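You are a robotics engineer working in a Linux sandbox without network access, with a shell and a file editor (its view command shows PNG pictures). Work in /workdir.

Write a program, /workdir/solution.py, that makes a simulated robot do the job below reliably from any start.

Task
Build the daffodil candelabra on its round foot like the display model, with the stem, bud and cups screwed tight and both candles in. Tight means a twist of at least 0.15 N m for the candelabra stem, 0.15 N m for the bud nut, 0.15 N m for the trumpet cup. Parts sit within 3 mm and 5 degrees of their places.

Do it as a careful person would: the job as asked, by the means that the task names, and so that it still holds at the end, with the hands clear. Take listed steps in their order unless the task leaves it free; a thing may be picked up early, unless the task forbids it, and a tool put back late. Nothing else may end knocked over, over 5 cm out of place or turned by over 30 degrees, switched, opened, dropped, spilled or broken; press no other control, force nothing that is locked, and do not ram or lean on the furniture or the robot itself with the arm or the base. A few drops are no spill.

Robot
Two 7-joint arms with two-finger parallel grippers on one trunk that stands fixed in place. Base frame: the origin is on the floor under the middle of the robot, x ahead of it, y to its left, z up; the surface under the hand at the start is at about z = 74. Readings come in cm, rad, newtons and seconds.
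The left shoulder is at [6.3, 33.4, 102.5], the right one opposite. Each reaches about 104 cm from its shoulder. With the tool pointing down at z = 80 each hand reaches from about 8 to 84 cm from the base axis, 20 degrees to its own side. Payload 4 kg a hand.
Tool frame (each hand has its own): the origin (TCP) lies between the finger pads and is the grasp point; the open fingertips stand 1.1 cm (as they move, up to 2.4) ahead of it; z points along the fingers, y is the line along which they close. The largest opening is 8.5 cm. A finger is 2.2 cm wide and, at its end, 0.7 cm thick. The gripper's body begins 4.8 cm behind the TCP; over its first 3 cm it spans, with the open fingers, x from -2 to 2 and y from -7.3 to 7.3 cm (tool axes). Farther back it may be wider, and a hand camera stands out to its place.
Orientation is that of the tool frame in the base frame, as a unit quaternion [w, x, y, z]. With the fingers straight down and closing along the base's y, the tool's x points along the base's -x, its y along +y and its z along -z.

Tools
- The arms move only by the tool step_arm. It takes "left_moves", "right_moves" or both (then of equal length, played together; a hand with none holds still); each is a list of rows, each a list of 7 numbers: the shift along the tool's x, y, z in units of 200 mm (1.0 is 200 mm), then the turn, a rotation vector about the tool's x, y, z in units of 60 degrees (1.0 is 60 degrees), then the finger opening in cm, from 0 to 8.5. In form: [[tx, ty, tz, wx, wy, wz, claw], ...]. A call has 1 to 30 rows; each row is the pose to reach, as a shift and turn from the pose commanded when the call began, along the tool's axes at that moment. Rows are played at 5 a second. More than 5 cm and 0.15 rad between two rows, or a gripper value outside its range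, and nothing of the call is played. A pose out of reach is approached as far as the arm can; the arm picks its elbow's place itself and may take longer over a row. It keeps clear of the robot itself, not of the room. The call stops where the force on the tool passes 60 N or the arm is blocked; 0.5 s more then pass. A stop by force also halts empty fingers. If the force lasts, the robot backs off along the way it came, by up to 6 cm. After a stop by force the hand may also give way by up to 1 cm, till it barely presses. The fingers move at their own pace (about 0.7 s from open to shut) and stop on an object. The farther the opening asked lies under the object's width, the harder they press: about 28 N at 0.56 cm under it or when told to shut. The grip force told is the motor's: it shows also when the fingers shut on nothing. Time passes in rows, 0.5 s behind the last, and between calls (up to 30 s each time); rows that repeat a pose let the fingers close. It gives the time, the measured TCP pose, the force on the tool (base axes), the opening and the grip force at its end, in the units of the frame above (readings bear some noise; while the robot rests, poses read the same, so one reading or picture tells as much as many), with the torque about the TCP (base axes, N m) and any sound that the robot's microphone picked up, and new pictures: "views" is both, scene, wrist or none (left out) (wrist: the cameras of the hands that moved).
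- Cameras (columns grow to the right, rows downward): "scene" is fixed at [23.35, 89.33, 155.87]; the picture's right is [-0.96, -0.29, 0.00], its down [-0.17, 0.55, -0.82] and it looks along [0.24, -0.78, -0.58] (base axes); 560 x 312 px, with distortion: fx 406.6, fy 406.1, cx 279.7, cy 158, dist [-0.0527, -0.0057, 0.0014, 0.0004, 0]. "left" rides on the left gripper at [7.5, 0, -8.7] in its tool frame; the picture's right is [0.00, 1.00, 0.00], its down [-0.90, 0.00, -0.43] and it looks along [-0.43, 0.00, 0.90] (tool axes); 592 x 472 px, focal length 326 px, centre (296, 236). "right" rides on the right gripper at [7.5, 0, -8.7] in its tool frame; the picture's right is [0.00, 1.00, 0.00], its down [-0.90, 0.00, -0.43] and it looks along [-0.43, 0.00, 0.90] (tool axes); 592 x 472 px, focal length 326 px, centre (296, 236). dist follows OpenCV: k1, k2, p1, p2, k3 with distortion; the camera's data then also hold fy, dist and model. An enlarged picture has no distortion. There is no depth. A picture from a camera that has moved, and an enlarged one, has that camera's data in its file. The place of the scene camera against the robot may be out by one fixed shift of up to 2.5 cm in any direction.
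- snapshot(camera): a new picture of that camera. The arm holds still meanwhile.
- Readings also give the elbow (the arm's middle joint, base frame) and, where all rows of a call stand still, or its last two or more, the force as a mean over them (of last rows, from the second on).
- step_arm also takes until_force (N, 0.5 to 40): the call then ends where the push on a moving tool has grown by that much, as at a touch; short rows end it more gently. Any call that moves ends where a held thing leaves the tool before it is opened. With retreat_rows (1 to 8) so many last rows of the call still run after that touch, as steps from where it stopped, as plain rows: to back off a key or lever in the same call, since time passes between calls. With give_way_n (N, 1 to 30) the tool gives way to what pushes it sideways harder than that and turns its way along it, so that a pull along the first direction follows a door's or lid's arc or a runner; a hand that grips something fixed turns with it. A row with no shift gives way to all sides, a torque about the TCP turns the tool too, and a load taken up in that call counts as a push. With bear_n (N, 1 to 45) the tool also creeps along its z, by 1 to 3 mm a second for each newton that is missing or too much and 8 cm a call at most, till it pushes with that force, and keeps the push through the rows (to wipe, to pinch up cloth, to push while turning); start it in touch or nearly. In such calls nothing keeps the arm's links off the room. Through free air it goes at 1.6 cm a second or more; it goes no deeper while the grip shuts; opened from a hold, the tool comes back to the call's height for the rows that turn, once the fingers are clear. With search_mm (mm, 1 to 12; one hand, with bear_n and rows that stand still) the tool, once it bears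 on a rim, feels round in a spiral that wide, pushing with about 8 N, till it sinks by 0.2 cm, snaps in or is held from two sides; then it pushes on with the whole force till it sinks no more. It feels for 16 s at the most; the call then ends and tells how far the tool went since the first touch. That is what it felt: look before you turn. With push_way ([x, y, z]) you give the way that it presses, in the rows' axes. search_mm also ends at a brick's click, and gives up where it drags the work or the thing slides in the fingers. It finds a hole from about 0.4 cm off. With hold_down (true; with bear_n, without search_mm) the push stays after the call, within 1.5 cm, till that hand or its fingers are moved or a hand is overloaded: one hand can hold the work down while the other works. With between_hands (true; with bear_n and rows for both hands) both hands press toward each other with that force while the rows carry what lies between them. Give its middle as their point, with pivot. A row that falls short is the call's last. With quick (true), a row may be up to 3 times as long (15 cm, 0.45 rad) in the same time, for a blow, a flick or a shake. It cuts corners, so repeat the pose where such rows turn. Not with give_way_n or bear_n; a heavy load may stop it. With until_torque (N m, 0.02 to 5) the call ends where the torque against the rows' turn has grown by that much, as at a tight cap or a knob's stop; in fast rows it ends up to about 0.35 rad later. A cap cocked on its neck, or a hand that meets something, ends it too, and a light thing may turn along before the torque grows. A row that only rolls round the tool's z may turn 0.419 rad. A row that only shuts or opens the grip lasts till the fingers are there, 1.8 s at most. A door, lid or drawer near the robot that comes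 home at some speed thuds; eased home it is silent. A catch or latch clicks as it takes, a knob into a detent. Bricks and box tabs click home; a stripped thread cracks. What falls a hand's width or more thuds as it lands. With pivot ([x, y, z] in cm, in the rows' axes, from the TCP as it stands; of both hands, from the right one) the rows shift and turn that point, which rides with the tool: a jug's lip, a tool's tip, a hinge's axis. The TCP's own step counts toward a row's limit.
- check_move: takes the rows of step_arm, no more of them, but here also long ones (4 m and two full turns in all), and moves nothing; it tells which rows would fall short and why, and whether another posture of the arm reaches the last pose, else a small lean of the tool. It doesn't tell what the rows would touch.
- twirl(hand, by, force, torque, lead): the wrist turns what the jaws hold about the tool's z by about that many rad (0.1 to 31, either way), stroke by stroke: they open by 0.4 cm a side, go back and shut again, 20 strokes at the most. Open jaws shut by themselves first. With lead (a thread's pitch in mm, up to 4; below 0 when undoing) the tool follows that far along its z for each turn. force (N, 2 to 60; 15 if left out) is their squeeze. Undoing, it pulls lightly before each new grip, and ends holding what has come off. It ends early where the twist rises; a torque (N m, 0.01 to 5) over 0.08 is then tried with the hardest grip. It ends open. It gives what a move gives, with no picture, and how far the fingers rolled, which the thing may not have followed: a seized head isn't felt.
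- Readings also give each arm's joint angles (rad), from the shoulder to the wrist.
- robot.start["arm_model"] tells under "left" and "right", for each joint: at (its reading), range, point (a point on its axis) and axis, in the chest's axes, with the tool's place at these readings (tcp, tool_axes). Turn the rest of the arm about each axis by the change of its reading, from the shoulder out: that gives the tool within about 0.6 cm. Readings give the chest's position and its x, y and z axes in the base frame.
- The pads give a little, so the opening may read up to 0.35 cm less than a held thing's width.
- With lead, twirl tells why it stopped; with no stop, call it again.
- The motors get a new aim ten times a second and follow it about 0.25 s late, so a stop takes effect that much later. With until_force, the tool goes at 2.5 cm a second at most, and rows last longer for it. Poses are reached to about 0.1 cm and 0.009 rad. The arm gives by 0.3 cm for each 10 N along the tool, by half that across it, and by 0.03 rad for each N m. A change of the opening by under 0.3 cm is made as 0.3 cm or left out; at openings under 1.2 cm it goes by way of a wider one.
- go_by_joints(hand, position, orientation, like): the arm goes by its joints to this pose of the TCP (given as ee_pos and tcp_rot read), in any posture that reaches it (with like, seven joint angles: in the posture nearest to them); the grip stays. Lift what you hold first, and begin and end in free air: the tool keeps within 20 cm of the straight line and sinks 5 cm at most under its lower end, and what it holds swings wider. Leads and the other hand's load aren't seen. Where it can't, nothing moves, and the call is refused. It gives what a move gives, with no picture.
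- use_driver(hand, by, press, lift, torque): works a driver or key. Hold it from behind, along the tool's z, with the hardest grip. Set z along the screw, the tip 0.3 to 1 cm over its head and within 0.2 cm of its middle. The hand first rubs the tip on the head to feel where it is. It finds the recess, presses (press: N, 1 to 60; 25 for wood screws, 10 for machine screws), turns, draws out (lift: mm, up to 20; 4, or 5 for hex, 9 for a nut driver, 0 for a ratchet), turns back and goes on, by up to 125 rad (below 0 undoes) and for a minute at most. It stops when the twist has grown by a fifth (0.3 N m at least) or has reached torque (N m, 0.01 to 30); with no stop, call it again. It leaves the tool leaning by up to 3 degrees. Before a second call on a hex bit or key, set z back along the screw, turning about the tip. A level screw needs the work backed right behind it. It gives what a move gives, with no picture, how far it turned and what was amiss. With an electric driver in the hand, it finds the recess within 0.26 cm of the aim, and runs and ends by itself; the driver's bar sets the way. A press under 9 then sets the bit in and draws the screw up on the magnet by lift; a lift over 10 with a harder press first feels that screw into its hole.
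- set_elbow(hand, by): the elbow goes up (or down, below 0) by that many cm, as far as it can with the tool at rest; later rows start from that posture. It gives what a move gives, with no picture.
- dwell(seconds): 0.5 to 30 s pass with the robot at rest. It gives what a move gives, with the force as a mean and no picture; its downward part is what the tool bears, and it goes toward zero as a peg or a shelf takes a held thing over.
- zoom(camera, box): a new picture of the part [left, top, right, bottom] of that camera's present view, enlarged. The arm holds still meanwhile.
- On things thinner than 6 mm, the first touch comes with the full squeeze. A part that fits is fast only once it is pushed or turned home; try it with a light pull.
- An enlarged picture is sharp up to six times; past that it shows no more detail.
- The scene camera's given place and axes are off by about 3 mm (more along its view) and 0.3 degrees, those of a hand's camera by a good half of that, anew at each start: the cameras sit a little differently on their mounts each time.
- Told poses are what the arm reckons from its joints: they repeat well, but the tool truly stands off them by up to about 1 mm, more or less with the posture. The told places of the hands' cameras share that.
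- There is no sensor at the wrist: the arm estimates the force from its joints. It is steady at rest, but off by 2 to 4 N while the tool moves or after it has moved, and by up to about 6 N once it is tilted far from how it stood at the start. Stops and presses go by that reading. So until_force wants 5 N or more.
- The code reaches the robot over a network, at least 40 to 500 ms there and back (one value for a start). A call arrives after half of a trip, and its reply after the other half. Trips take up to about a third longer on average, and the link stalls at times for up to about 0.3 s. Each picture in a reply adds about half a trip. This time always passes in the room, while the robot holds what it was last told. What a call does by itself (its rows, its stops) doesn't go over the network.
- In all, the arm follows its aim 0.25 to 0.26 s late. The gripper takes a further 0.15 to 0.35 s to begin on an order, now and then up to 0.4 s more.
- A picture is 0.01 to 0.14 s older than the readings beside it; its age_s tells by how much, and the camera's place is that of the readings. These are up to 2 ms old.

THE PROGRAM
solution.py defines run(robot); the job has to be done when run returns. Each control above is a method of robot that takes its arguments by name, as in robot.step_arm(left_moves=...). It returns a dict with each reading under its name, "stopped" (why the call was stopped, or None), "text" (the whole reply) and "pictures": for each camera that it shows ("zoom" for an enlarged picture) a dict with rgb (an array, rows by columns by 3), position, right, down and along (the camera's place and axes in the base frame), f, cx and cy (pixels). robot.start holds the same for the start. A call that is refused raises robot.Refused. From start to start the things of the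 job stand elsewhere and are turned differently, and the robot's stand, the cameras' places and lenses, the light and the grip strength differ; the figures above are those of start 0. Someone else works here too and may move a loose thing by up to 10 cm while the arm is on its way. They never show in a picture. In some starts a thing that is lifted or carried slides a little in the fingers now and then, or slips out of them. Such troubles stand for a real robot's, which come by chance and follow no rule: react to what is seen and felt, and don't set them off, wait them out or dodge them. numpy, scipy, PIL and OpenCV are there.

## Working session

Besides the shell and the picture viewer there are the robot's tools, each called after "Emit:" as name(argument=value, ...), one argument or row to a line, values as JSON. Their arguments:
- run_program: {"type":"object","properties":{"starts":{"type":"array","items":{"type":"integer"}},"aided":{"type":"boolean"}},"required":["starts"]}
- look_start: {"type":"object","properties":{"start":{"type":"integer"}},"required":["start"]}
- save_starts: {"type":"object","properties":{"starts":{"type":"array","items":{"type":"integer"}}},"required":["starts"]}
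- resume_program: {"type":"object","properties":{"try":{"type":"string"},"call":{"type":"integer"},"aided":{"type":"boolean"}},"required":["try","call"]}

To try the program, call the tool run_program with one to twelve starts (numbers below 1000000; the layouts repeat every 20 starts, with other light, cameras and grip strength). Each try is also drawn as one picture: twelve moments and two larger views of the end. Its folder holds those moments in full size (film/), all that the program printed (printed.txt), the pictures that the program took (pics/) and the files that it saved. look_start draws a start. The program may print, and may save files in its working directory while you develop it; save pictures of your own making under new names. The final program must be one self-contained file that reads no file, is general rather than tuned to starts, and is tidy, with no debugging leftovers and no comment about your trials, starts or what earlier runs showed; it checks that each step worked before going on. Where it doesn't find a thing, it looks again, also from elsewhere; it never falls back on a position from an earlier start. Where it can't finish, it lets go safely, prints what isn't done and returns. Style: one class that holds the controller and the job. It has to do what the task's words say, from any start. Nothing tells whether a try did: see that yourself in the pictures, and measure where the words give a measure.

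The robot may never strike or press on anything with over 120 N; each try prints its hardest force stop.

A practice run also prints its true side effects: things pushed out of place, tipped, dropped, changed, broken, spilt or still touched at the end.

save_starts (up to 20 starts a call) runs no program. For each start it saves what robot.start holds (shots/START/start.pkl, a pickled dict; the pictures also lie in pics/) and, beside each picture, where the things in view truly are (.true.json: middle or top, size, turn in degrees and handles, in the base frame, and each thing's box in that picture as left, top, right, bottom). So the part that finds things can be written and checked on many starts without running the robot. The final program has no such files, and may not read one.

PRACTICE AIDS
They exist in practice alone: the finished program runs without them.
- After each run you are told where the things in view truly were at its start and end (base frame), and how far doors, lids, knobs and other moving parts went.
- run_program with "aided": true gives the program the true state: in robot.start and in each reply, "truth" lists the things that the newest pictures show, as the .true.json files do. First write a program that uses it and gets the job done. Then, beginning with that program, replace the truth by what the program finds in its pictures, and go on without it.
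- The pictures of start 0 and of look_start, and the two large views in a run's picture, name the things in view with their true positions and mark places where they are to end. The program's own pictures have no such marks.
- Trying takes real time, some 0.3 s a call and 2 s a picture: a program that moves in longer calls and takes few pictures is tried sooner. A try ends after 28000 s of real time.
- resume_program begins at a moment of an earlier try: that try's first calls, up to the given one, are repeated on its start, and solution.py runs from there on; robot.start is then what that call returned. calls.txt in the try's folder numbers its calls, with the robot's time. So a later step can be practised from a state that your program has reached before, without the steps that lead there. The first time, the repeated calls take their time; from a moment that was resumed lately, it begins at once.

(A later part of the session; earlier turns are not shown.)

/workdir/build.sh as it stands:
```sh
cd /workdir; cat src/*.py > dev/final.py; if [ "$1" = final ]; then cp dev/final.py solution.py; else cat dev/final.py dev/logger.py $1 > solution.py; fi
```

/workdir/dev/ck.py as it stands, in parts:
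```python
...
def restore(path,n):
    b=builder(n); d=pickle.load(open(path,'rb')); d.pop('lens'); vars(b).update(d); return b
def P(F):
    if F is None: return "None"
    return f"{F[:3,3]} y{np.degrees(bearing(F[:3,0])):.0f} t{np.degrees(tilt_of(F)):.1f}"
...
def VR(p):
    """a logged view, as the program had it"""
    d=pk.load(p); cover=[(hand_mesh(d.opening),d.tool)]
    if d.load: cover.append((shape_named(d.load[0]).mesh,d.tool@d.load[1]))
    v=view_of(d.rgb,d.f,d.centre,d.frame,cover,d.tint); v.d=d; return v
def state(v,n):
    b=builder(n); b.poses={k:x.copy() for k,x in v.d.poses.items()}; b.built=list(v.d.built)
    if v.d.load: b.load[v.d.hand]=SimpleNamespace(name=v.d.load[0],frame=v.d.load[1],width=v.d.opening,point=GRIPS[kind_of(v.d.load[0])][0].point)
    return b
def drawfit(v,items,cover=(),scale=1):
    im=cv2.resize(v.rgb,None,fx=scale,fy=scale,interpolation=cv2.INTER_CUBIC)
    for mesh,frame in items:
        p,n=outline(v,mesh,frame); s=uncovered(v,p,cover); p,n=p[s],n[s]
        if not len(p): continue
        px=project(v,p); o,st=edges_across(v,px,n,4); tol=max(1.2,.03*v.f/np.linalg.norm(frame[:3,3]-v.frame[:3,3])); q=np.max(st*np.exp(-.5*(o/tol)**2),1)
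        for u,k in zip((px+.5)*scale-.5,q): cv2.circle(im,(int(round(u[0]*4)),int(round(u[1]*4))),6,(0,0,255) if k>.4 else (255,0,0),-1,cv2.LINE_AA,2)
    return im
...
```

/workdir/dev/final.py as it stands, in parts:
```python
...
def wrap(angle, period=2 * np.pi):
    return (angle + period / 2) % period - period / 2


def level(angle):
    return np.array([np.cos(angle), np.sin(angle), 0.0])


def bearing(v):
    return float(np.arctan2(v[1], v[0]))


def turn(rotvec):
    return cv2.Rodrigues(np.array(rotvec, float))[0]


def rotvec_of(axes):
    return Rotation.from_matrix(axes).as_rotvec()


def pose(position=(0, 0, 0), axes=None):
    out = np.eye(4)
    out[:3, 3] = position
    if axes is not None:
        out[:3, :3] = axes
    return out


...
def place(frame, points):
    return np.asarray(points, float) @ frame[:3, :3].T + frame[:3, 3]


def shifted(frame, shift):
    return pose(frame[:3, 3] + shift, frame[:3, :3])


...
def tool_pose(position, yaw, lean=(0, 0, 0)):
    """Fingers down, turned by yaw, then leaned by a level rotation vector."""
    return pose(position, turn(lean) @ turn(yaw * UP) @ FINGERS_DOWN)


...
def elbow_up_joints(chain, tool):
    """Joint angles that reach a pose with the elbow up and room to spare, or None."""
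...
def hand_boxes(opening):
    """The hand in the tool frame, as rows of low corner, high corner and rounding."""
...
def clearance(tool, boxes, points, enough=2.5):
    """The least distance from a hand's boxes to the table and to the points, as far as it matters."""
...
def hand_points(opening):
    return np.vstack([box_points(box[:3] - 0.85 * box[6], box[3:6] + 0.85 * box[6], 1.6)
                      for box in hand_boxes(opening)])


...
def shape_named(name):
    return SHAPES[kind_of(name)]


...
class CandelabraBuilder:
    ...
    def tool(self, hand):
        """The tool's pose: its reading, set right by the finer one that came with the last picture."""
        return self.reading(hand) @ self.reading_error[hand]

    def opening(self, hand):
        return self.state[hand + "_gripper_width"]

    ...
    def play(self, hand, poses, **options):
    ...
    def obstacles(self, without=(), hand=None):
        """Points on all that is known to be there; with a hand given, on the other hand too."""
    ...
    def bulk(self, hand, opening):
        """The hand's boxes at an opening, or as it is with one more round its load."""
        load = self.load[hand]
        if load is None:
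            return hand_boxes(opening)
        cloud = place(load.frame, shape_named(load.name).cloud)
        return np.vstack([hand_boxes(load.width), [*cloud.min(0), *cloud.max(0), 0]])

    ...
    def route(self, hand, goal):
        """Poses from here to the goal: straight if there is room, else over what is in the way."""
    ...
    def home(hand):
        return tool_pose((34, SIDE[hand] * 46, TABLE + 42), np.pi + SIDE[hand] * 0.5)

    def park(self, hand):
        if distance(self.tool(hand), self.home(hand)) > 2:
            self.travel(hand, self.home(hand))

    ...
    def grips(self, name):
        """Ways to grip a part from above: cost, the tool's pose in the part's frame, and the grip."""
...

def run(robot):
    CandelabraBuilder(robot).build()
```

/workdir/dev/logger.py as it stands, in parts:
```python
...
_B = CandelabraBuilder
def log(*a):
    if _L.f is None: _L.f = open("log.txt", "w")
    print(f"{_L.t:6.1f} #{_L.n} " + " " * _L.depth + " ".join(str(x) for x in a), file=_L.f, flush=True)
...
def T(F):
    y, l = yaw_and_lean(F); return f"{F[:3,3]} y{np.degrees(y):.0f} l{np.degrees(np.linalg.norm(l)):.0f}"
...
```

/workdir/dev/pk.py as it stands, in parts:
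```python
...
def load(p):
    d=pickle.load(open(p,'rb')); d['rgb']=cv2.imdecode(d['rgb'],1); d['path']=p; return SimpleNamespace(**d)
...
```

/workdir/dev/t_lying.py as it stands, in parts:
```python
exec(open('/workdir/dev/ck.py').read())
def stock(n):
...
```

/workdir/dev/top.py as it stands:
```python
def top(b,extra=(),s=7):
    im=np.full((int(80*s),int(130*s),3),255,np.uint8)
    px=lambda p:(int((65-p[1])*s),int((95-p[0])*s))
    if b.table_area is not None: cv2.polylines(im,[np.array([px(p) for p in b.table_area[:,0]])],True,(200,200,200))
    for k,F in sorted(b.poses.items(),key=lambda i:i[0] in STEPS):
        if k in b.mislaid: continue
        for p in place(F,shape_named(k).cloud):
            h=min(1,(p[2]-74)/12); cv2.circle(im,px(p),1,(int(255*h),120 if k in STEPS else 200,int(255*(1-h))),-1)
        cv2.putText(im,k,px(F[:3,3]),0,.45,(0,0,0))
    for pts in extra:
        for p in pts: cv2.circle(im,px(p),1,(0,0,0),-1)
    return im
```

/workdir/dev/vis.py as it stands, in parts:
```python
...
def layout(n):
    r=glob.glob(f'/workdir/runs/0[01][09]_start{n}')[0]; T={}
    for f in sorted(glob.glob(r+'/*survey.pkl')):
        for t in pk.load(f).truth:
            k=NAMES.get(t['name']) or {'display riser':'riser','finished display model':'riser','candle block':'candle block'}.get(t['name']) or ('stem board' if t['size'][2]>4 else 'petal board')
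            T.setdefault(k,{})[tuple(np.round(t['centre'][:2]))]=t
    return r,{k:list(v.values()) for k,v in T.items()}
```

```bash
cd /workdir; for r in 3 5; do grep -B9 -A1 "pick RAISED" runs/014_start$r/log.txt | grep -E "match|step|pick|best_fit|plan_fetch" | cut -c1-250; echo; done; grep -B12 -A25 -m1 "slipped" runs/014_start17/log.txt | grep -vE "best_fit" | cut -c1-210
```

```text
 120.1 #45    best_fit -> collar sup 0.71 of 2 cpu0.1
 120.1 #45   match -> collar [31.43 19.18 73.99] y-78 t0.2 ERR[ 0.04 -0.01 -0.01] true [31.4, 19.2, 76.1] y-77.0 t0 cpu1.7
 120.1 #45  plan_fetch -> collar right [31.44 19.19 76.74] y-48 l0 for_seat True cost 5.0 cpu0.7
 120.1 #45  pick collar v18
 131.0 #50   best_fit -> collar sup 0.80 of 1 cpu0.0
 134.0 #51   step right {'until_force': 10} [31.54 19.19 77.72] y-48 l0 F [-0.4, 0.0, 2.3] tz 0.15 w 4.0 stopped in row 5 (right hand): the force on the tool changed by as much as was asked; the commanded pose now lies on the row's line, as far along
 135.3 #52   step right {'until_force': 10} [31.58 19.22 77.75] y-48 l0 F [-0.2, 0.0, 1.4] tz 0.09 w 4.0 stopped in row 1 (right hand): the force on the tool changed by as much as was asked; the commanded pose now lies on the row's line, as far along
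 136.1 #53  pick RAISED RuntimeError('the fingers missed it')
 148.0 #62    best_fit -> collar sup 0.76 of 2 cpu0.1
 148.0 #62   match -> collar [31.44 19.15 74.1 ] y-77 t0.1 ERR[ 0.05 -0.05  0.1 ] true [31.4, 19.2, 76.1] y-77.0 t0 cpu1.7
 148.0 #62  plan_fetch -> collar right [31.45 19.15 76.7 ] y133 l0 for_seat True cost 4.5 cpu0.6
 148.0 #62  pick collar v21
 152.0 #65   best_fit -> collar sup 0.79 of 1 cpu0.0
 154.9 #66   step right {'until_force': 10} [31.56 19.2  77.75] y133 l0 F [-0.4, -0.8, 2.6] tz 0.01 w 4.0 stopped in row 5 (right hand): the force on the tool changed by as much as was asked; the commanded pose now lies on the row's line, as far alon
 156.3 #67   step right {'until_force': 10} [31.74 19.39 77.67] y133 l1 F [-1.2, -0.9, 2.6] tz 0.05 w 4.04 stopped in row 2 (right hand): the force on the tool changed by as much as was asked; the commanded pose now lies on the row's line, as far alo
 157.6 #68   step right {'until_force': 10} [31.82 19.47 77.66] y133 l1 F [-0.8, -0.1, 2.6] tz 0.04 w 4.04 stopped in row 2 (right hand): the force on the tool changed by as much as was asked; the commanded pose now lies on the row's line, as far alo
 158.3 #69  pick RAISED RuntimeError('the fingers missed it')

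 501.6 #290    best_fit -> bud sup 0.69 of 1 cpu0.1
 501.6 #290    best_fit -> bud sup 0.69 of 2 cpu0.1
 501.6 #290   match -> bud [56.02 18.03 74.01] y96 t0.3 ERR[0.03 0.02 0.01] true [56.0, 18.0, 76.1] y153.0 t0 cpu1.0
 501.6 #290  plan_fetch -> bud left [56.04 18.02 77.39] y168 l0 for_seat True cost 0.5 cpu0.5
 501.6 #290  pick bud v53
 505.1 #293   best_fit -> bud sup 0.70 of 1 cpu0.1
 508.0 #294   step left {'until_force': 10} [56.01 18.08 77.34] y168 l0 F [1.0, -1.1, 0.8] tz -0.08 w 4.4   
 511.5 #296  pick RAISED RuntimeError('the fingers missed it')

  52.1 #27   match -> bud [62.68 -4.6  75.85] y-70 t105.1 ERR[ 0.06 -0.04  0.1 ] true [60.7, -5.2, 75.2] y-162.0 t106 cpu0.5
  52.1 #27  plan_fetch -> bud left [60.4  -5.36 77.25] y-162 l27 for_seat False cost 6.7 cpu8.1
  52.1 #27  pick bud v12
  52.1 #27   travel left [58.45 -6.01 81.26] y-162 l27
  66.6 #31   step left {'until_force': 10} [60.37 -5.34 77.29] y-162 l27 F [-0.3, -0.2, -0.1] tz 0.05 w 4.39   
  70.0 #33  pick -> w 2.65 grip 23.5 cpu0.1
  70.0 #33  set_down bud v13
  70.0 #33   travel left [50.61 11.17 79.35] y140 l7
  71.9 #35   step left {} [56.07  1.84 80.82] y173 l17 F [-0.2, 0.2, -1.4] tz -0.08 w 0.0 stopped in row 5 (left hand): the held thing left the tool; the commanded pose is now the measured one  
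  71.9 #35   travel RAISED RuntimeError('it slipped out of the fingers')
  71.9 #35  set_down RAISED RuntimeError('it slipped out of the fingers')
  71.9 #35  draw_back 
  74.4 #37  find bud v13
  74.4 #37   travel left [ 47.67  -2.54 101.26] y153 l0
  77.9 #41   travel left [ 55.01  11.68 101.26] y153 l0
  79.5 #44   spot -> bud [60.08  1.62 75.61] y-84 t106.2 cpu1.0
  79.5 #44   plan_fetch -> bud None cpu6.3
  79.5 #44   travel left [59.36  8.16 83.32] y153 l0
  88.6 #47   travel left [53.39 -3.4  83.32] y153 l0
  90.2 #50   match -> bud [60.03  1.61 75.77] y-84 t105.3 ERR[ 0.12 -0.01  0.01] true [57.9, 1.4, 75.2] y88.0 t106 cpu0.6
  90.2 #50  plan_fetch -> bud left [57.2   1.3  76.79] y6 l40 for_seat False cost 7.5 cpu1.8
  90.2 #50  pick bud v17
  90.2 #50   travel left [54.31  0.98 80.23] y6 l40
 101.1 #54   step left {'until_force': 10} [57.25  1.35 76.82] y6 l40 F [-1.4, -1.0, -3.5] tz -0.01 w 3.64   
 104.0 #56  pick -> w 2.59 grip 24.3 cpu0.1
 104.0 #56  set_down bud v18
```

```bash
cd /workdir; export OMP_NUM_THREADS=1; grep "travel left" runs/014_start10/log.txt | tail -32 | head -22 | cut -c1-90; python - <<'E'
import pickle,glob,numpy as np
seq=[]
for f in sorted(glob.glob('/workdir/runs/014_start10/v*.pkl')):
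    d=pickle.load(open(f,'rb'))
    if not seq or seq[-1][0]!=d['hand'] or np.linalg.norm(seq[-1][1][:3,3]-d['tool'][:3,3])>3: seq.append((d['hand'],d['tool']))
print(len(seq),sum(h=='left' for h,_ in seq))
out=[]
for h,t in seq:
    if h=='left': out.append(np.round(t,5).tolist())
    elif out and out[-1] is not None: out.append(None)
open('/tmp/x_extra.py','w').write('SEQ='+repr(out)+'''
def run(robot):
    b=_B(robot); h="left"; J=lambda:np.array(b.state[h+"_joint angles"])
    b.park("right")
    for t in SEQ:
        g=b.home(h) if t is None else shifted(np.array(t),(0,0,0))
        if t is not None:
            g[:3,:3]=turn(rotvec_of(g[:3,:3])); g[2,3]=max(g[2,3],90)
        try:
            ps=b.route(h,g); b.play(h,ps)
        except RuntimeError as e: log("ERR",e)
        log(T(b.tool(h)),J(),b.state["left_elbow"])
    import json
    def show(tag,r): b.state=r; log(tag,T(b.tool(h)),J(),b.state["left_elbow"],r["text"][:150].replace("\\n"," | "))
    for by in (-8,-8,8,8,8): show(f"elbow {by}",robot.set_elbow(hand=h,by=by))
''')
E
bash build.sh /tmp/x_extra.py
```

```text
 715.7 #504    travel left [48.41 -5.57 98.11] y-177 l0
 717.4 #508   travel left [ 34.  46. 116.] y-151 l0
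 812.2 #590   travel left [42.23  1.68 97.8 ] y-141 l0
 918.2 #647    travel left [36.52  5.44 99.1 ] y-141 l0
 921.5 #652    travel left [44.75 -4.62 99.1 ] y-141 l0
 923.2 #656   travel left [ 34.  46. 116.] y-151 l0
 982.5 #699   travel left [53.55 11.1  84.26] y123 l0
 985.9 #702   travel left [64.44 18.21 84.26] y123 l0
 987.4 #705   travel left [62.11  9.91 82.64] y122 l0
 998.1 #711    travel left [60.62  7.14 97.56] y142 l0
1001.2 #715    travel left [54.97  8.71 97.56] y162 l0
1003.1 #719    travel left [50.86 -3.62 97.56] y162 l0
1006.0 #723    travel left [52.45  7.14 97.56] y-178 l0
1007.5 #727    travel left [52.8  -5.86 97.56] y-178 l0
1010.5 #731    travel left [ 57.88   9.32 104.56] y142 l0
1012.4 #735    travel left [50.71  4.89 97.56] y102 l0
1015.3 #739    travel left [63.45  7.49 97.56] y102 l0
1017.9 #743    travel left [ 54.97   8.71 104.56] y162 l0
1020.2 #747    travel left [ 50.86  -3.62 104.56] y162 l0
1022.3 #751    travel left [64.49  2.93 97.56] y122 l0
1024.4 #755    travel left [53.86  6.08 97.56] y-158 l0
1026.3 #759    travel left [58.64 -6.01 97.56] y-158 l0
90 48
```

Emit:
run_program(
  starts=[10],
)

```text
start 10: the program ran to its end; ended at 138 s after 59 calls; force stops 0; side effects: none; picture: runs/015_start10/film.png
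truly, at the start (base frame, cm): candelabra foot middle [49.9, 0.8, 76.3], turned -80.0 degrees; leaf collar middle [70.0, 30.6, 76.1], turned 31.0 degrees; candelabra arm middle [61.2, 26.8, 78.6], turned -93.0 degrees; petal ring middle [42.6, -16.1, 77.0], turned -90.0 degrees; lilac candle middle [63.4, -18.2, 79.8], turned -70.0 degrees; petal ring middle [42.6, -25.6, 77.0], turned -90.0 degrees; lilac candle middle [65.6, -24.4, 79.8], turned -70.0 degrees; candelabra stem middle [52.2, 34.8, 80.8], turned -93.0 degrees; bud nut middle [65.4, -10.6, 75.2], turned -108.0 degrees; trumpet cup middle [53.0, -6.9, 75.4], turned -18.0 degrees; trumpet cup middle [69.0, -2.4, 75.9], turned 176.0 degrees; parts board middle [56.7, 27.0, 76.4], turned -93.0 degrees; parts board middle [47.1, -23.1, 75.5], turned -90.0 degrees; finished display model middle [82.8, 1.7, 92.1], turned -82.0 degrees; candle block middle [64.5, -21.3, 75.3], turned -70.0 degrees; display riser middle [82.8, 1.7, 76.5], turned -82.0 degrees
truly, at the end (base frame, cm): candelabra foot middle [49.9, 0.8, 76.3], turned -80.0 degrees; leaf collar middle [70.0, 30.6, 76.1], turned 31.0 degrees; candelabra arm middle [61.2, 26.8, 78.6], turned -93.0 degrees; petal ring middle [42.6, -16.1, 77.0], turned -90.0 degrees; lilac candle middle [63.4, -18.2, 79.8], turned -70.0 degrees; petal ring middle [42.6, -25.6, 77.0], turned -90.0 degrees; lilac candle middle [65.6, -24.4, 79.8], turned -70.0 degrees; candelabra stem middle [52.2, 34.8, 80.8], turned -93.0 degrees; bud nut middle [65.4, -10.6, 75.2], turned -108.0 degrees; trumpet cup middle [53.0, -6.9, 75.4], turned -18.0 degrees; trumpet cup middle [69.0, -2.4, 75.9], turned 176.0 degrees; finished display model middle [82.8, 1.7, 92.1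], turned -82.0 degrees; parts board middle [56.7, 27.0, 76.4], turned -93.0 degrees; display riser middle [82.8, 1.7, 76.5], turned -82.0 degrees; candle block middle [64.5, -21.3, 75.3], turned -70.0 degrees; parts board middle [47.1, -23.1, 75.5], turned -90.0 degrees
```

```bash
cd /workdir; cut -c1-230 runs/015_start10/log.txt
```

```text
   0.0 #0 travel right [ 34. -46. 116.] y151 l0
   7.7 #3 [ 48.02   7.91 113.05] y0 l0 [ 0.06  0.61 -1.06  1.01  0.53  1.77  2.23] [29.58, 32.5, 137.31]
  10.7 #4 [ 47.06  31.98 112.93] y90 l0 [-0.51  0.31 -0.76  1.31  0.2   1.6   1.36] [16.41, 39.61, 142.7]
  14.4 #5 [ 34.05  45.95 116.13] y-151 l0 [-0.76  0.   -0.32  1.49  0.    1.65 -0.06] [5.41, 33.29, 144.6]
  18.0 #6 [46.37 -5.44 89.85] y-91 l0 [ 0.56  0.74 -0.36  1.3   0.26  1.15 -2.49] [30.31, 18.41, 133.59]
  19.4 #7 [59.63 -5.4  90.  ] y-92 l0 [ 0.51  1.01 -0.35  0.73  0.29  1.44 -2.28] [37.3, 16.19, 125.09]
  21.3 #8 [53.16 -2.34 89.89] y-92 l39 [-0.15  0.86 -0.82  1.6  -0.07  0.59 -1.87] [36.99, 38.41, 130.4]
  25.9 #9 [60.43 10.01 90.16] y178 l45 [ 1.21  0.7   0.91  2.02  1.05 -0.16 -1.7 ] [16.51, 7.4, 134.2]
  28.4 #10 [48.04  7.27 89.96] y179 l0 [ 0.26  0.63 -0.46  1.55  0.3   1.04 -0.79] [29.8, 27.21, 136.69]
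  29.9 #11 [47.67 -5.69 89.87] y179 l0 [ 0.53  0.79 -0.44  1.24  0.33  1.19 -0.95] [31.81, 18.61, 132.42]
  32.5 #12 [69.41 23.88 90.  ] y-169 l0 [ 0.    0.95 -0.37  0.87  0.29  1.36 -0.48] [40.01, 33.5, 127.21]
  34.6 #13 [66.61 36.24 89.96] y-168 l1 [-0.23  0.86 -0.4   1.07  0.32  1.26 -0.34] [36.71, 40.7, 130.2]
  36.5 #14 [69.88 31.01 90.16] y-149 l1 [-0.08  0.95 -0.3   0.86  0.25  1.38 -0.69] [39.79, 36.29, 127.3]
  39.4 #15 [47.84  7.32 89.93] y180 l0 [ 0.26  0.62 -0.46  1.56  0.31  1.03 -0.81] [29.59, 27.29, 136.9]
  40.9 #16 [47.83 -5.73 90.02] y180 l0 [ 0.52  0.79 -0.45  1.24  0.34  1.19 -0.97] [32.0, 19.0, 132.42]
  41.9 #17 [49.96  0.97 90.03] y180 l0 [ 0.37  0.73 -0.46  1.36  0.32  1.13 -0.86] [32.11, 23.51, 134.1]
  43.7 #18 [47.87  7.2  90.01] y180 l1 [ 0.27  0.62 -0.46  1.55  0.31  1.05 -0.81] [29.58, 27.01, 136.78]
  45.8 #19 [47.85 -5.48 90.06] y180 l0 [ 0.53  0.78 -0.43  1.25  0.33  1.19 -0.97] [31.7, 18.8, 132.59]
  48.2 #20 [50.41 28.25 89.91] y-179 l1 [-0.24  0.54 -0.49  1.72  0.29  0.95 -0.39] [26.5, 38.71, 138.8]
  49.5 #21 [49.86 41.1  90.07] y-178 l0 [-0.5   0.53 -0.46  1.72  0.28  0.96 -0.11] [24.2, 43.59, 138.9]
  50.5 #22 [52.14 34.78 89.93] y177 l0 [-0.36  0.57 -0.5   1.67  0.32  0.99 -0.2 ] [26.8, 41.62, 138.1]
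  52.5 #23 [50.58  7.65 90.06] y157 l0 [ 0.19  0.69 -0.56  1.48  0.39  1.09 -0.43] [32.0, 28.7, 135.31]
  54.0 #24 [45.56 -4.37 90.01] y157 l0 [ 0.46  0.75 -0.56  1.35  0.41  1.15 -0.65] [31.8, 21.02, 133.5]
  55.9 #25 [49.99  0.84 91.14] y138 l0 [ 0.29  0.76 -0.64  1.33  0.46  1.2  -0.22] [33.7, 25.4, 133.19]
  56.9 #26 [44.01 -2.6  91.12] y137 l0 [ 0.4   0.71 -0.64  1.42  0.44  1.16 -0.35] [31.31, 23.11, 134.61]
  58.2 #27 [52.99  7.05 91.03] y137 l0 [ 0.15  0.75 -0.65  1.36  0.46  1.19 -0.1 ] [34.19, 29.49, 133.49]
  61.1 #28 [49.96  0.8  90.03] y53 l0 [ 0.16  0.89 -0.97  1.34  0.73  1.28  1.06] [38.0, 28.59, 129.48]
  63.6 #29 [54.27  6.06 91.1 ] y123 l0 [ 0.16  0.8  -0.7   1.28  0.52  1.24  0.12] [35.7, 29.0, 132.09]
  65.1 #30 [43.46 -1.04 90.98] y123 l1 [ 0.33  0.71 -0.72  1.48  0.5   1.15 -0.15] [31.78, 24.99, 134.81]
  67.3 #31 [54.96 29.17 89.68] y87 l1 [-0.45  0.76 -0.91  1.55  0.63  1.15  1.03] [31.61, 46.2, 133.2]
  69.4 #32 [67.78 28.5  89.99] y88 l0 [-0.24  1.   -0.84  0.98  0.69  1.41  1.17] [39.9, 41.99, 125.8]
  71.1 #33 [61.38 26.69 89.91] y87 l0 [-0.3   0.88 -0.86  1.28  0.65  1.27  1.06] [36.3, 43.3, 129.82]
  74.4 #34 [47.81  7.57 95.63] y-180 l0 [ 0.22  0.56 -0.54  1.47  0.31  1.19 -0.81] [27.89, 28.79, 138.19]
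  76.5 #35 [48.06 -5.27 95.65] y180 l0 [ 0.5   0.74 -0.49  1.15  0.34  1.33 -0.95] [30.9, 20.01, 133.8]
  78.2 #36 [49.89  0.9  94.08] y180 l0 [ 0.35  0.69 -0.52  1.29  0.34  1.24 -0.87] [31.3, 24.41, 135.0]
  79.2 #37 [47.6   7.47 95.13] y-177 l0 [ 0.22  0.56 -0.52  1.49  0.29  1.16 -0.84] [27.7, 28.7, 138.3]
  81.5 #38 [48.41 -5.45 95.06] y-177 l0 [ 0.5   0.76 -0.49  1.13  0.34  1.33 -1.  ] [31.39, 19.78, 133.29]
  85.6 #39 [ 33.91  45.93 116.04] y-152 l0 [-0.52 -0.01 -0.07  1.5  -0.01  1.65 -0.05] [5.3, 33.21, 144.59]
  90.5 #40 [50.29  1.33 91.8 ] y74 l0 [ 0.28  0.76 -0.66  1.32  0.47  1.22  0.88] [33.81, 25.9, 133.3]
  94.9 #41 [47.72  7.38 98.09] y-177 l0 [ 0.39  0.5  -0.25  1.44  0.12  1.23 -0.7 ] [24.58, 26.01, 139.63]
  96.3 #42 [48.49 -5.76 97.98] y-177 l0 [ 0.63  0.7  -0.23  1.07  0.15  1.38 -0.89] [28.19, 17.61, 134.71]
 100.4 #43 [ 33.99  46.02 116.05] y-151 l0 [-0.19 -0.02  0.24  1.51  0.01  1.65 -0.07] [5.3, 33.39, 144.6]
 105.0 #44 [42.37  1.61 93.3 ] y69 l0 [ 0.45  0.55 -0.41  1.55  0.24  1.09  1.02] [25.81, 24.11, 138.61]
 109.6 #45 [36.54  5.55 99.09] y-141 l0 [ 0.83  0.3   0.13  1.69 -0.04  1.16 -1.38] [14.72, 24.21, 142.72]
 111.7 #46 [44.73 -4.71 99.09] y-141 l0 [ 0.84  0.59  0.13  1.22 -0.08  1.34 -1.4 ] [22.22, 15.89, 137.29]
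 115.7 #47 [ 33.83  45.88 116.01] y-151 l0 [ 0.14 -0.04  0.56  1.52  0.02  1.65 -0.09] [4.81, 33.8, 144.51]
 119.4 #48 [53.36 11.36 90.12] y123 l0 [ 0.49  0.63  0.11  1.46 -0.08  1.06  0.63] [28.1, 21.9, 136.49]
 120.9 #49 [64.46 18.27 90.03] y123 l0 [ 0.29  0.81  0.1   1.09 -0.08  1.24  0.8 ] [35.51, 24.72, 131.31]
 122.2 #50 [62.1   9.86 89.92] y122 l0 [ 0.44  0.83  0.12  1.07 -0.09  1.25  0.68] [34.2, 20.2, 130.91]
 124.7 #51 [54.95  8.68 97.43] y161 l0 [ 0.61  0.62  0.28  1.24 -0.16  1.3  -0.01] [26.4, 19.39, 136.7]
 125.9 #52 [52.39  7.19 97.61] y-178 l0 [ 0.71  0.59  0.36  1.3  -0.2   1.28 -0.39] [24.1, 18.12, 137.4]
 127.0 #53 [ 54.87   8.69 104.54] y161 l0 [ 0.61  0.59  0.31  1.07 -0.17  1.51 -0.01] [25.51, 20.0, 137.41]
 128.8 #54 [53.77  6.08 97.42] y-158 l0 [ 0.74  0.64  0.44  1.22 -0.27  1.34 -0.69] [25.1, 16.2, 136.01]
 128.8 #54 elbow -8 [53.77  6.06 97.44] y-159 l0 [ 1.09  0.91  1.34  1.24 -0.87  1.61 -0.29] [22.6, 3.9, 127.9] t: 131.2 | left_ee_pos: [53.77, 6.06, 97.44] | left_tcp_rot: [-0.001, 0.982, 0.186, -0.002] | left_force: [-1.0, 0.4, 
 128.8 #54 elbow -8 [53.78  6.07 97.45] y-159 l0 [ 1.1   1.12  1.73  1.24 -1.18  1.86 -0.15] [24.3, -0.5, 120.19] t: 132.8 | left_ee_pos: [53.78, 6.07, 97.45] | left_tcp_rot: [-0.001, 0.982, 0.186, -0.002] | left_force: [-0.9, 0.8
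 128.8 #54 elbow 8 [53.78  6.07 97.47] y-159 l0 [ 1.09  0.92  1.36  1.24 -0.89  1.62 -0.28] [22.58, 3.7, 127.7] t: 134.4 | left_ee_pos: [53.78, 6.07, 97.47] | left_tcp_rot: [0.0, 0.982, 0.186, -0.003] | left_force: [-0.2, 1.4, 0.5
 128.8 #54 elbow 8 [53.78  6.06 97.46] y-159 l0 [ 0.83  0.67  0.61  1.23 -0.37  1.36 -0.62] [24.29, 13.98, 135.3] t: 136.6 | left_ee_pos: [53.78, 6.06, 97.46] | left_tcp_rot: [0.0, 0.982, 0.186, -0.003] | left_force: [-0.3, 1.3, 1
 128.8 #54 elbow 8 [53.79  6.08 97.46] y-159 l0 [ 0.75  0.65  0.46  1.22 -0.28  1.34 -0.68] [25.09, 16.01, 135.91] t: 137.7 | left_ee_pos: [53.79, 6.08, 97.46] | left_tcp_rot: [0.0, 0.982, 0.186, -0.003] | left_force: [-0.1, 0.7, 
```

```bash
cd /workdir; export OMP_NUM_THREADS=1; cat > /tmp/a.py <<'E'
exec(open('/workdir/dev/ck.py').read())
b=restore('/workdir/runs/014_start1/ck0124.pkl',1)
b.state=dict(b.state)
def put(h,t,w,q7):
    x,y,z,ww=Rotation.from_matrix(t[:3,:3]).as_quat(); b.state[h+'_ee_pos']=t[:3,3]; b.state[h+'_tcp_rot']=[ww,x,y,z]; b.state[h+'_gripper_width']=w; b.state[h+'_joint angles']=[0]*6+[q7]; b.reading_error[h]=pose()
put('left',tool_pose((42.96,12.63,87.18),np.radians(151)),3.93,0); put('right',b.home('right'),8.5,0)
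a=np.radians(-80); g=tool_pose((44.44,3.85,80.8),a,np.radians(62)*level(a+np.pi/2)); b.claw['right']=5
ps=b.route('right',g); bx=b.bulk('right',5); hp=place(b.tool('left'),hand_points(3.93))
for i,p in enumerate(ps):
    q=elbow_up_joints(b.chains['right'],p)
    print(i+1,T(p),round(clearance(p,bx,hp,9),1),round(clearance(p,bx,b.obstacles(),9),1),int(np.argmin([clearance(p,bx[k:k+1],hp,9) for k in range(len(bx))])),q)
E
python /tmp/a.py; ls runs/014_start1/film; grep -n "252.4" runs/014_start1/log.txt | head -1 | cut -c 200-600
```

```text
1 [ 34.418 -44.006 114.592] y156 l2 9.0 9.0 0 [-0.41  -0.006  0.     1.547 -0.036  1.625 -0.002]
2 [ 34.835 -42.012 113.184] y162 l5 9.0 9.0 0 [-0.382  0.002  0.     1.586 -0.074  1.599  0.061]
3 [ 35.253 -40.018 111.776] y167 l7 9.0 9.0 0 [-0.355  0.012  0.     1.625 -0.112  1.57   0.128]
4 [ 35.67  -38.024 110.368] y172 l10 9.0 9.0 0 [-0.328  0.025  0.     1.664 -0.152  1.537  0.198]
5 [ 36.088 -36.03  108.96 ] y177 l12 9.0 9.0 0 [-0.301  0.04   0.     1.701 -0.193  1.502  0.273]
6 [ 36.506 -34.036 107.552] y-178 l15 9.0 9.0 0 [-0.275  0.058  0.     1.738 -0.235  1.463  0.352]
7 [ 36.923 -32.042 106.144] y-173 l17 9.0 9.0 0 [-0.249  0.079  0.     1.773 -0.279  1.422  0.437]
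8 [ 37.341 -30.048 104.736] y-167 l20 9.0 9.0 0 [-0.223  0.103  0.     1.808 -0.325  1.38   0.527]
9 [ 37.758 -28.054 103.328] y-162 l22 9.0 9.0 0 [-0.198  0.128  0.     1.841 -0.371  1.337  0.624]
10 [ 38.176 -26.06  101.92 ] y-157 l25 9.0 9.0 0 [-0.173  0.16   0.     1.87  -0.423  1.292  0.727]
11 [ 38.594 -24.066 100.512] y-152 l27 9.0 9.0 0 [-0.148  0.195  0.     1.898 -0.479  1.247  0.837]
12 [ 39.011 -22.072  99.104] y-147 l30 9.0 9.0 0 [-0.121  0.234  0.     1.925 -0.535  1.201  0.951]
13 [ 39.429 -20.078  97.696] y-142 l32 9.0 9.0 0 [-0.095  0.276  0.     1.947 -0.596  1.158  1.074]
14 [ 39.846 -18.084  96.288] y-137 l35 9.0 9.0 0 [-0.069  0.322  0.     1.967 -0.662  1.118  1.205]
15 [ 40.264 -16.09   94.88 ] y-131 l37 9.0 9.0 0 [-0.044  0.371  0.     1.983 -0.732  1.082  1.343]
16 [ 40.682 -14.096  93.472] y-126 l40 9.0 9.0 0 [-0.018  0.423  0.     1.995 -0.807  1.052  1.488]
17 [ 41.099 -12.102  92.064] y-121 l42 9.0 9.0 0 [ 0.008  0.479  0.     2.003 -0.885  1.027  1.638]
18 [ 41.517 -10.108  90.656] y-116 l45 9.0 8.4 0 [ 0.033  0.537  0.     2.006 -0.966  1.01   1.794]
19 [41.934 -8.114 89.248] y-111 l47 9.0 6.8 0 [ 0.061  0.599  0.     2.001 -1.046  1.     1.948]
20 [42.352 -6.12  87.84 ] y-106 l50 9.0 5.0 0 [ 0.088  0.662  0.     1.992 -1.126  0.998  2.104]
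21 [42.77  -4.126 86.432] y-101 l52 8.7 3.7 4 [ 0.115  0.727  0.     1.978 -1.204  1.004  2.258]
22 [43.187 -2.132 85.024] y-95 l55 7.8 2.2 4 [ 0.141  0.792  0.     1.957 -1.277  1.016  2.407]
23 [43.605 -0.138 83.616] y-90 l57 7.1 1.2 4 [ 0.169  0.859  0.     1.93  -1.346  1.037  2.549]
24 [44.022  1.856 82.208] y-85 l60 6.0 0.4 0 [ 0.196  0.926  0.     1.896 -1.409  1.062  2.684]
25 [44.44  3.85 80.8 ] y-80 l62 4.8 1.0 11 [ 0.224  0.994  0.     1.856 -1.466  1.09   2.812]
00_0s.png
01_62s.png
02_143s.png
03_200s.png
04_286s.png
05_398s.png
06_610s.png
07_836s.png
08_1034s.png
09_1208s.png
10_1491s.png
11_1732s.png
from after the stop); the commanded pose is now the measured one  
```

```bash
cd /workdir; export OMP_NUM_THREADS=1; ls runs/014_start17/ck06*; grep -A12 -m1 "fingers missed" runs/014_start5/log.txt | grep -E "match|spot" | cut -c1-200; cat > /tmp/a.py <<'E'
exec(open('/workdir/dev/ck.py').read()); exec(open('/workdir/dev/top.py').read())
b=restore('/workdir/runs/014_start17/ck0642.pkl',17)
name='petals 1'; frame=b.poses[name]; pts=b.obstacles([name])
print(b.shunned and len(b.shunned), {k:P(v) for k,v in b.poses.items() if 'pet' in k})
k=0
for cost,ip,g in b.grips(name)[:40]:
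    t=frame@ip; bx=hand_boxes(g.width+1)
    per={n:round(clearance(t,bx,place(F,shape_named(n).cloud)),2) for n,F in b.poses.items() if n!=name}
    print(round(cost,1),T(t),round(clearance(t,hand_boxes(g.width),pts),2),{n:v for n,v in per.items() if v<.6})
E
python /tmp/a.py
```

```text
runs/014_start17/ck0623.pkl
runs/014_start17/ck0632.pkl
runs/014_start17/ck0642.pkl
runs/014_start17/ck0650.pkl
runs/014_start17/ck0658.pkl
runs/014_start17/ck0666.pkl
runs/014_start17/ck0674.pkl
runs/014_start17/ck0682.pkl
runs/014_start17/ck0690.pkl
runs/014_start17/ck0698.pkl
 519.5 #305   match -> bud None  cpu0.7
1 {'petals 1': '[ 41.107 -29.957  76.727] y-27 t0.2', 'petals 2': '[ 41.077 -29.984  76.662] y-28 t2.2'}
0.0 [ 41.113 -29.958  78.336] y-27 l0 -0.1 {'petals 2': 0.4}
0.0 [ 41.113 -29.958  78.336] y153 l0 -0.1 {'petals 2': 0.4}
0.0 [ 41.113 -29.958  78.336] y-147 l0 -0.07 {'petals 2': 0.4}
0.0 [ 41.113 -29.958  78.336] y33 l0 -0.07 {'petals 2': 0.4}
0.0 [ 41.113 -29.958  78.336] y93 l0 -0.04 {'petals 2': 0.45}
0.0 [ 41.113 -29.958  78.336] y-87 l0 -0.04 {'petals 2': 0.45}
0.4 [ 41.114 -29.958  78.536] y-27 l0 -0.1 {'petals 2': 0.4}
0.4 [ 41.114 -29.958  78.536] y153 l0 -0.1 {'petals 2': 0.4}
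0.4 [ 41.114 -29.958  78.536] y33 l0 -0.07 {'petals 2': 0.4}
0.4 [ 41.114 -29.958  78.536] y-147 l0 -0.07 {'petals 2': 0.4}
0.4 [ 41.114 -29.958  78.536] y93 l0 -0.04 {'petals 2': 0.45}
0.4 [ 41.114 -29.958  78.536] y-87 l0 -0.04 {'petals 2': 0.45}
0.7 [ 40.89  -29.842  78.31 ] y-27 l12 -0.1 {'petals 2': 0.4}
0.7 [ 40.89  -29.842  78.31 ] y153 l12 -0.1 {'petals 2': 0.4}
0.7 [ 40.901 -30.093  78.31 ] y33 l12 -0.07 {'petals 2': 0.4}
0.7 [ 40.901 -30.093  78.31 ] y-147 l12 -0.07 {'petals 2': 0.4}
0.7 [ 41.336 -30.073  78.308] y-27 l12 -0.1 {'petals 2': 0.4}
0.7 [ 41.336 -30.073  78.308] y153 l12 -0.1 {'petals 2': 0.4}
0.7 [ 41.324 -29.822  78.308] y33 l12 -0.07 {'petals 2': 0.4}
0.7 [ 41.324 -29.822  78.308] y-147 l12 -0.07 {'petals 2': 0.4}
0.7 [ 41.101 -29.706  78.309] y93 l12 -0.04 {'petals 2': 0.44}
0.7 [ 41.101 -29.706  78.309] y-87 l12 -0.04 {'petals 2': 0.44}
0.7 [ 41.125 -30.209  78.309] y93 l12 -0.04 {'petals 2': 0.43}
0.7 [ 41.125 -30.209  78.309] y-87 l12 -0.04 {'petals 2': 0.43}
0.8 [ 41.114 -29.958  78.686] y-27 l0 -0.1 {'petals 2': 0.4}
0.8 [ 41.114 -29.958  78.686] y153 l0 -0.1 {'petals 2': 0.4}
0.8 [ 41.114 -29.958  78.686] y33 l0 -0.07 {'petals 2': 0.4}
0.8 [ 41.114 -29.958  78.686] y-147 l0 -0.07 {'petals 2': 0.4}
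0.8 [ 41.114 -29.958  78.686] y93 l0 -0.04 {'petals 2': 0.45}
0.8 [ 41.114 -29.958  78.686] y-87 l0 -0.04 {'petals 2': 0.45}
1.1 [ 41.114 -29.958  78.567] y-27 l12 -0.1 {'petals 2': 0.4}
1.1 [ 41.114 -29.958  78.567] y153 l12 -0.1 {'petals 2': 0.4}
1.1 [ 41.114 -29.957  78.567] y33 l12 -0.1 {'petals 2': 0.4}
1.1 [ 41.114 -29.957  78.567] y-147 l12 -0.1 {'petals 2': 0.4}
1.1 [ 41.114 -29.957  78.567] y-27 l12 -0.07 {'petals 2': 0.42}
1.1 [ 41.114 -29.957  78.567] y153 l12 -0.07 {'petals 2': 0.42}
1.1 [ 41.114 -29.958  78.567] y33 l12 -0.05 {'petals 2': 0.43}
1.1 [ 41.114 -29.958  78.567] y-147 l12 -0.05 {'petals 2': 0.43}
1.1 [ 41.114 -29.958  78.567] y93 l12 -0.1 {'petals 2': 0.4}
1.1 [ 41.114 -29.958  78.567] y-87 l12 -0.1 {'petals 2': 0.4}
```

```bash
cd /workdir; export OMP_NUM_THREADS=1; cat > /tmp/a.py <<'E'
exec(open('/workdir/dev/ck.py').read())
for r in sorted(glob.glob('/workdir/runs/014_*')):
    n=int(r.split('start')[1]); fs=sorted(glob.glob(r+'/v*.pkl')); d=pickle.load(open(fs[12],'rb')); _,Tr=layout(n+20)
    s=''
    for k in('stem board','petal board','candle block','riser'):
        if k in d['poses'] and k in Tr:
            t=Tr[k][0]; F=d['poses'][k]; s+=f" {k}: {np.round(F[:2,3]-t['centre'][:2],1)} z{F[2,3]-74:.1f} {wrap(np.degrees(bearing(F[:3,0]))-t['yaw'],180):.0f};"
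        else: s+=f' {k}: ?;'
    print(n,s)
fs=[f for f in sorted(glob.glob('/workdir/runs/014_start3/v*pick_collar.pkl'))]; print(fs)
ims=[]
for f in fs:
    v=VR(f); ims.append(drawfit(v,[(shape_named(k).mesh,v.d.poses[k]) for k in('collar','stem board')]))
show(ims,3,500)
E
python /tmp/a.py; grep -A3 "pick collar" runs/014_start3/log.txt | grep -E "step|travel" | cut -c1-150
```

```text
0  stem board: [0. 0.] z-0.1 -0; petal board: [-0.2  0.1] z0.1 0; candle block: [-0.2  0.1] z0.1 0; riser: [-0.1  0. ] z-0.1 -0;
1  stem board: [-0.  0.] z-0.1 0; petal board: [-0.1  0. ] z0.0 -0; candle block: [-0.1  0. ] z0.0 -1; riser: [-0.  0.] z-0.2 0;
10  stem board: [ 0. -0.] z-0.1 0; petal board: [ 0.1 -0.1] z-0.1 0; candle block: [ 0.1 -0.1] z-0.0 0; riser: [0.1 0.1] z-0.1 -0;
11  stem board: [-0.1 -0. ] z-0.1 -0; petal board: [-0.2 -0.1] z-0.0 -0; candle block: [-0.2 -0.1] z0.0 0; riser: [ 0.1 -0.1] z-0.1 0;
14  stem board: [ 0.  -0.1] z-0.1 -0; petal board: [ 0. -0.] z-0.0 -0; candle block: [ 0. -0.] z-0.0 -0; riser: [ 0.2 -0. ] z-0.2 -0;
17  stem board: [ 0.2 -0. ] z-0.1 0; petal board: ?; candle block: [-0.   0.1] z0.1 -0; riser: [ 0.2 -0. ] z-0.1 -0;
2  stem board: [0. 0.] z-0.1 -0; petal board: [-0.1  0.2] z-0.0 -0; candle block: [-0.  0.] z-0.0 -0; riser: [ 0.1 -0.1] z-0.2 -0;
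3  stem board: [ 0. -0.] z-0.1 -0; petal board: [-0. -0.] z-0.0 -0; candle block: [-0.1 -0.1] z-0.0 0; riser: [ 0.  -0.1] z-0.1 -0;
4  stem board: [0.  0.2] z-0.1 0; petal board: [-0.   0.2] z0.0 -0; candle block: [-0.   0.3] z0.0 -1; riser: [0.1 0.1] z-0.2 -0;
5  stem board: [ 0.1 -0. ] z-0.1 -0; petal board: [0.  0.1] z0.0 0; candle block: [0. 0.] z0.0 0; riser: [ 0.1 -0. ] z-0.1 -0;
6  stem board: [ 0.  -0.1] z-0.1 -0; petal board: [0.1 0. ] z0.1 -0; candle block: [-0.1 -0. ] z0.1 0; riser: [0.1 0.1] z-0.1 -0;
9  stem board: [-0.1 -0.1] z-0.1 0; petal board: [ 0.1 -0. ] z-0.1 0; candle block: [0.1 0. ] z-0.0 0; riser: [ 0.1 -0.1] z-0.3 1;
['/workdir/runs/014_start3/v018_pick_collar.pkl', '/workdir/runs/014_start3/v021_pick_collar.pkl', '/workdir/runs/014_start3/v024_pick_collar.pkl', '/workdir/runs/014_start3/v035_pick_collar.pkl']
 120.1 #45   travel left [ 34.  46. 116.] y-151 l0
 126.0 #47   travel right [31.45 19.2  81.24] y-48 l0
 148.0 #62   travel right [31.46 19.14 81.2 ] y133 l0
 154.9 #66   step right {'until_force': 10} [31.56 19.2  77.75] y133 l0 F [-0.4, -0.8, 2.6] tz 0.01 w 4.0 stopped in row 5 (right hand): the force on 
 174.1 #80   travel left [32.18 18.79 81.18] y145 l12
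 182.8 #84   step left {'until_force': 10} [31.38 19.29 76.73] y145 l12 F [0.7, -1.6, 0.2] tz 0.21 w 4.04   
 256.2 #122   travel left [48.46  2.34 84.31] y-159 l30
 262.9 #126   step left {'until_force': 10} [46.07  2.38 80.35] y-159 l31 F [1.5, 0.1, 0.6] tz 0.02 w 4.84   
```

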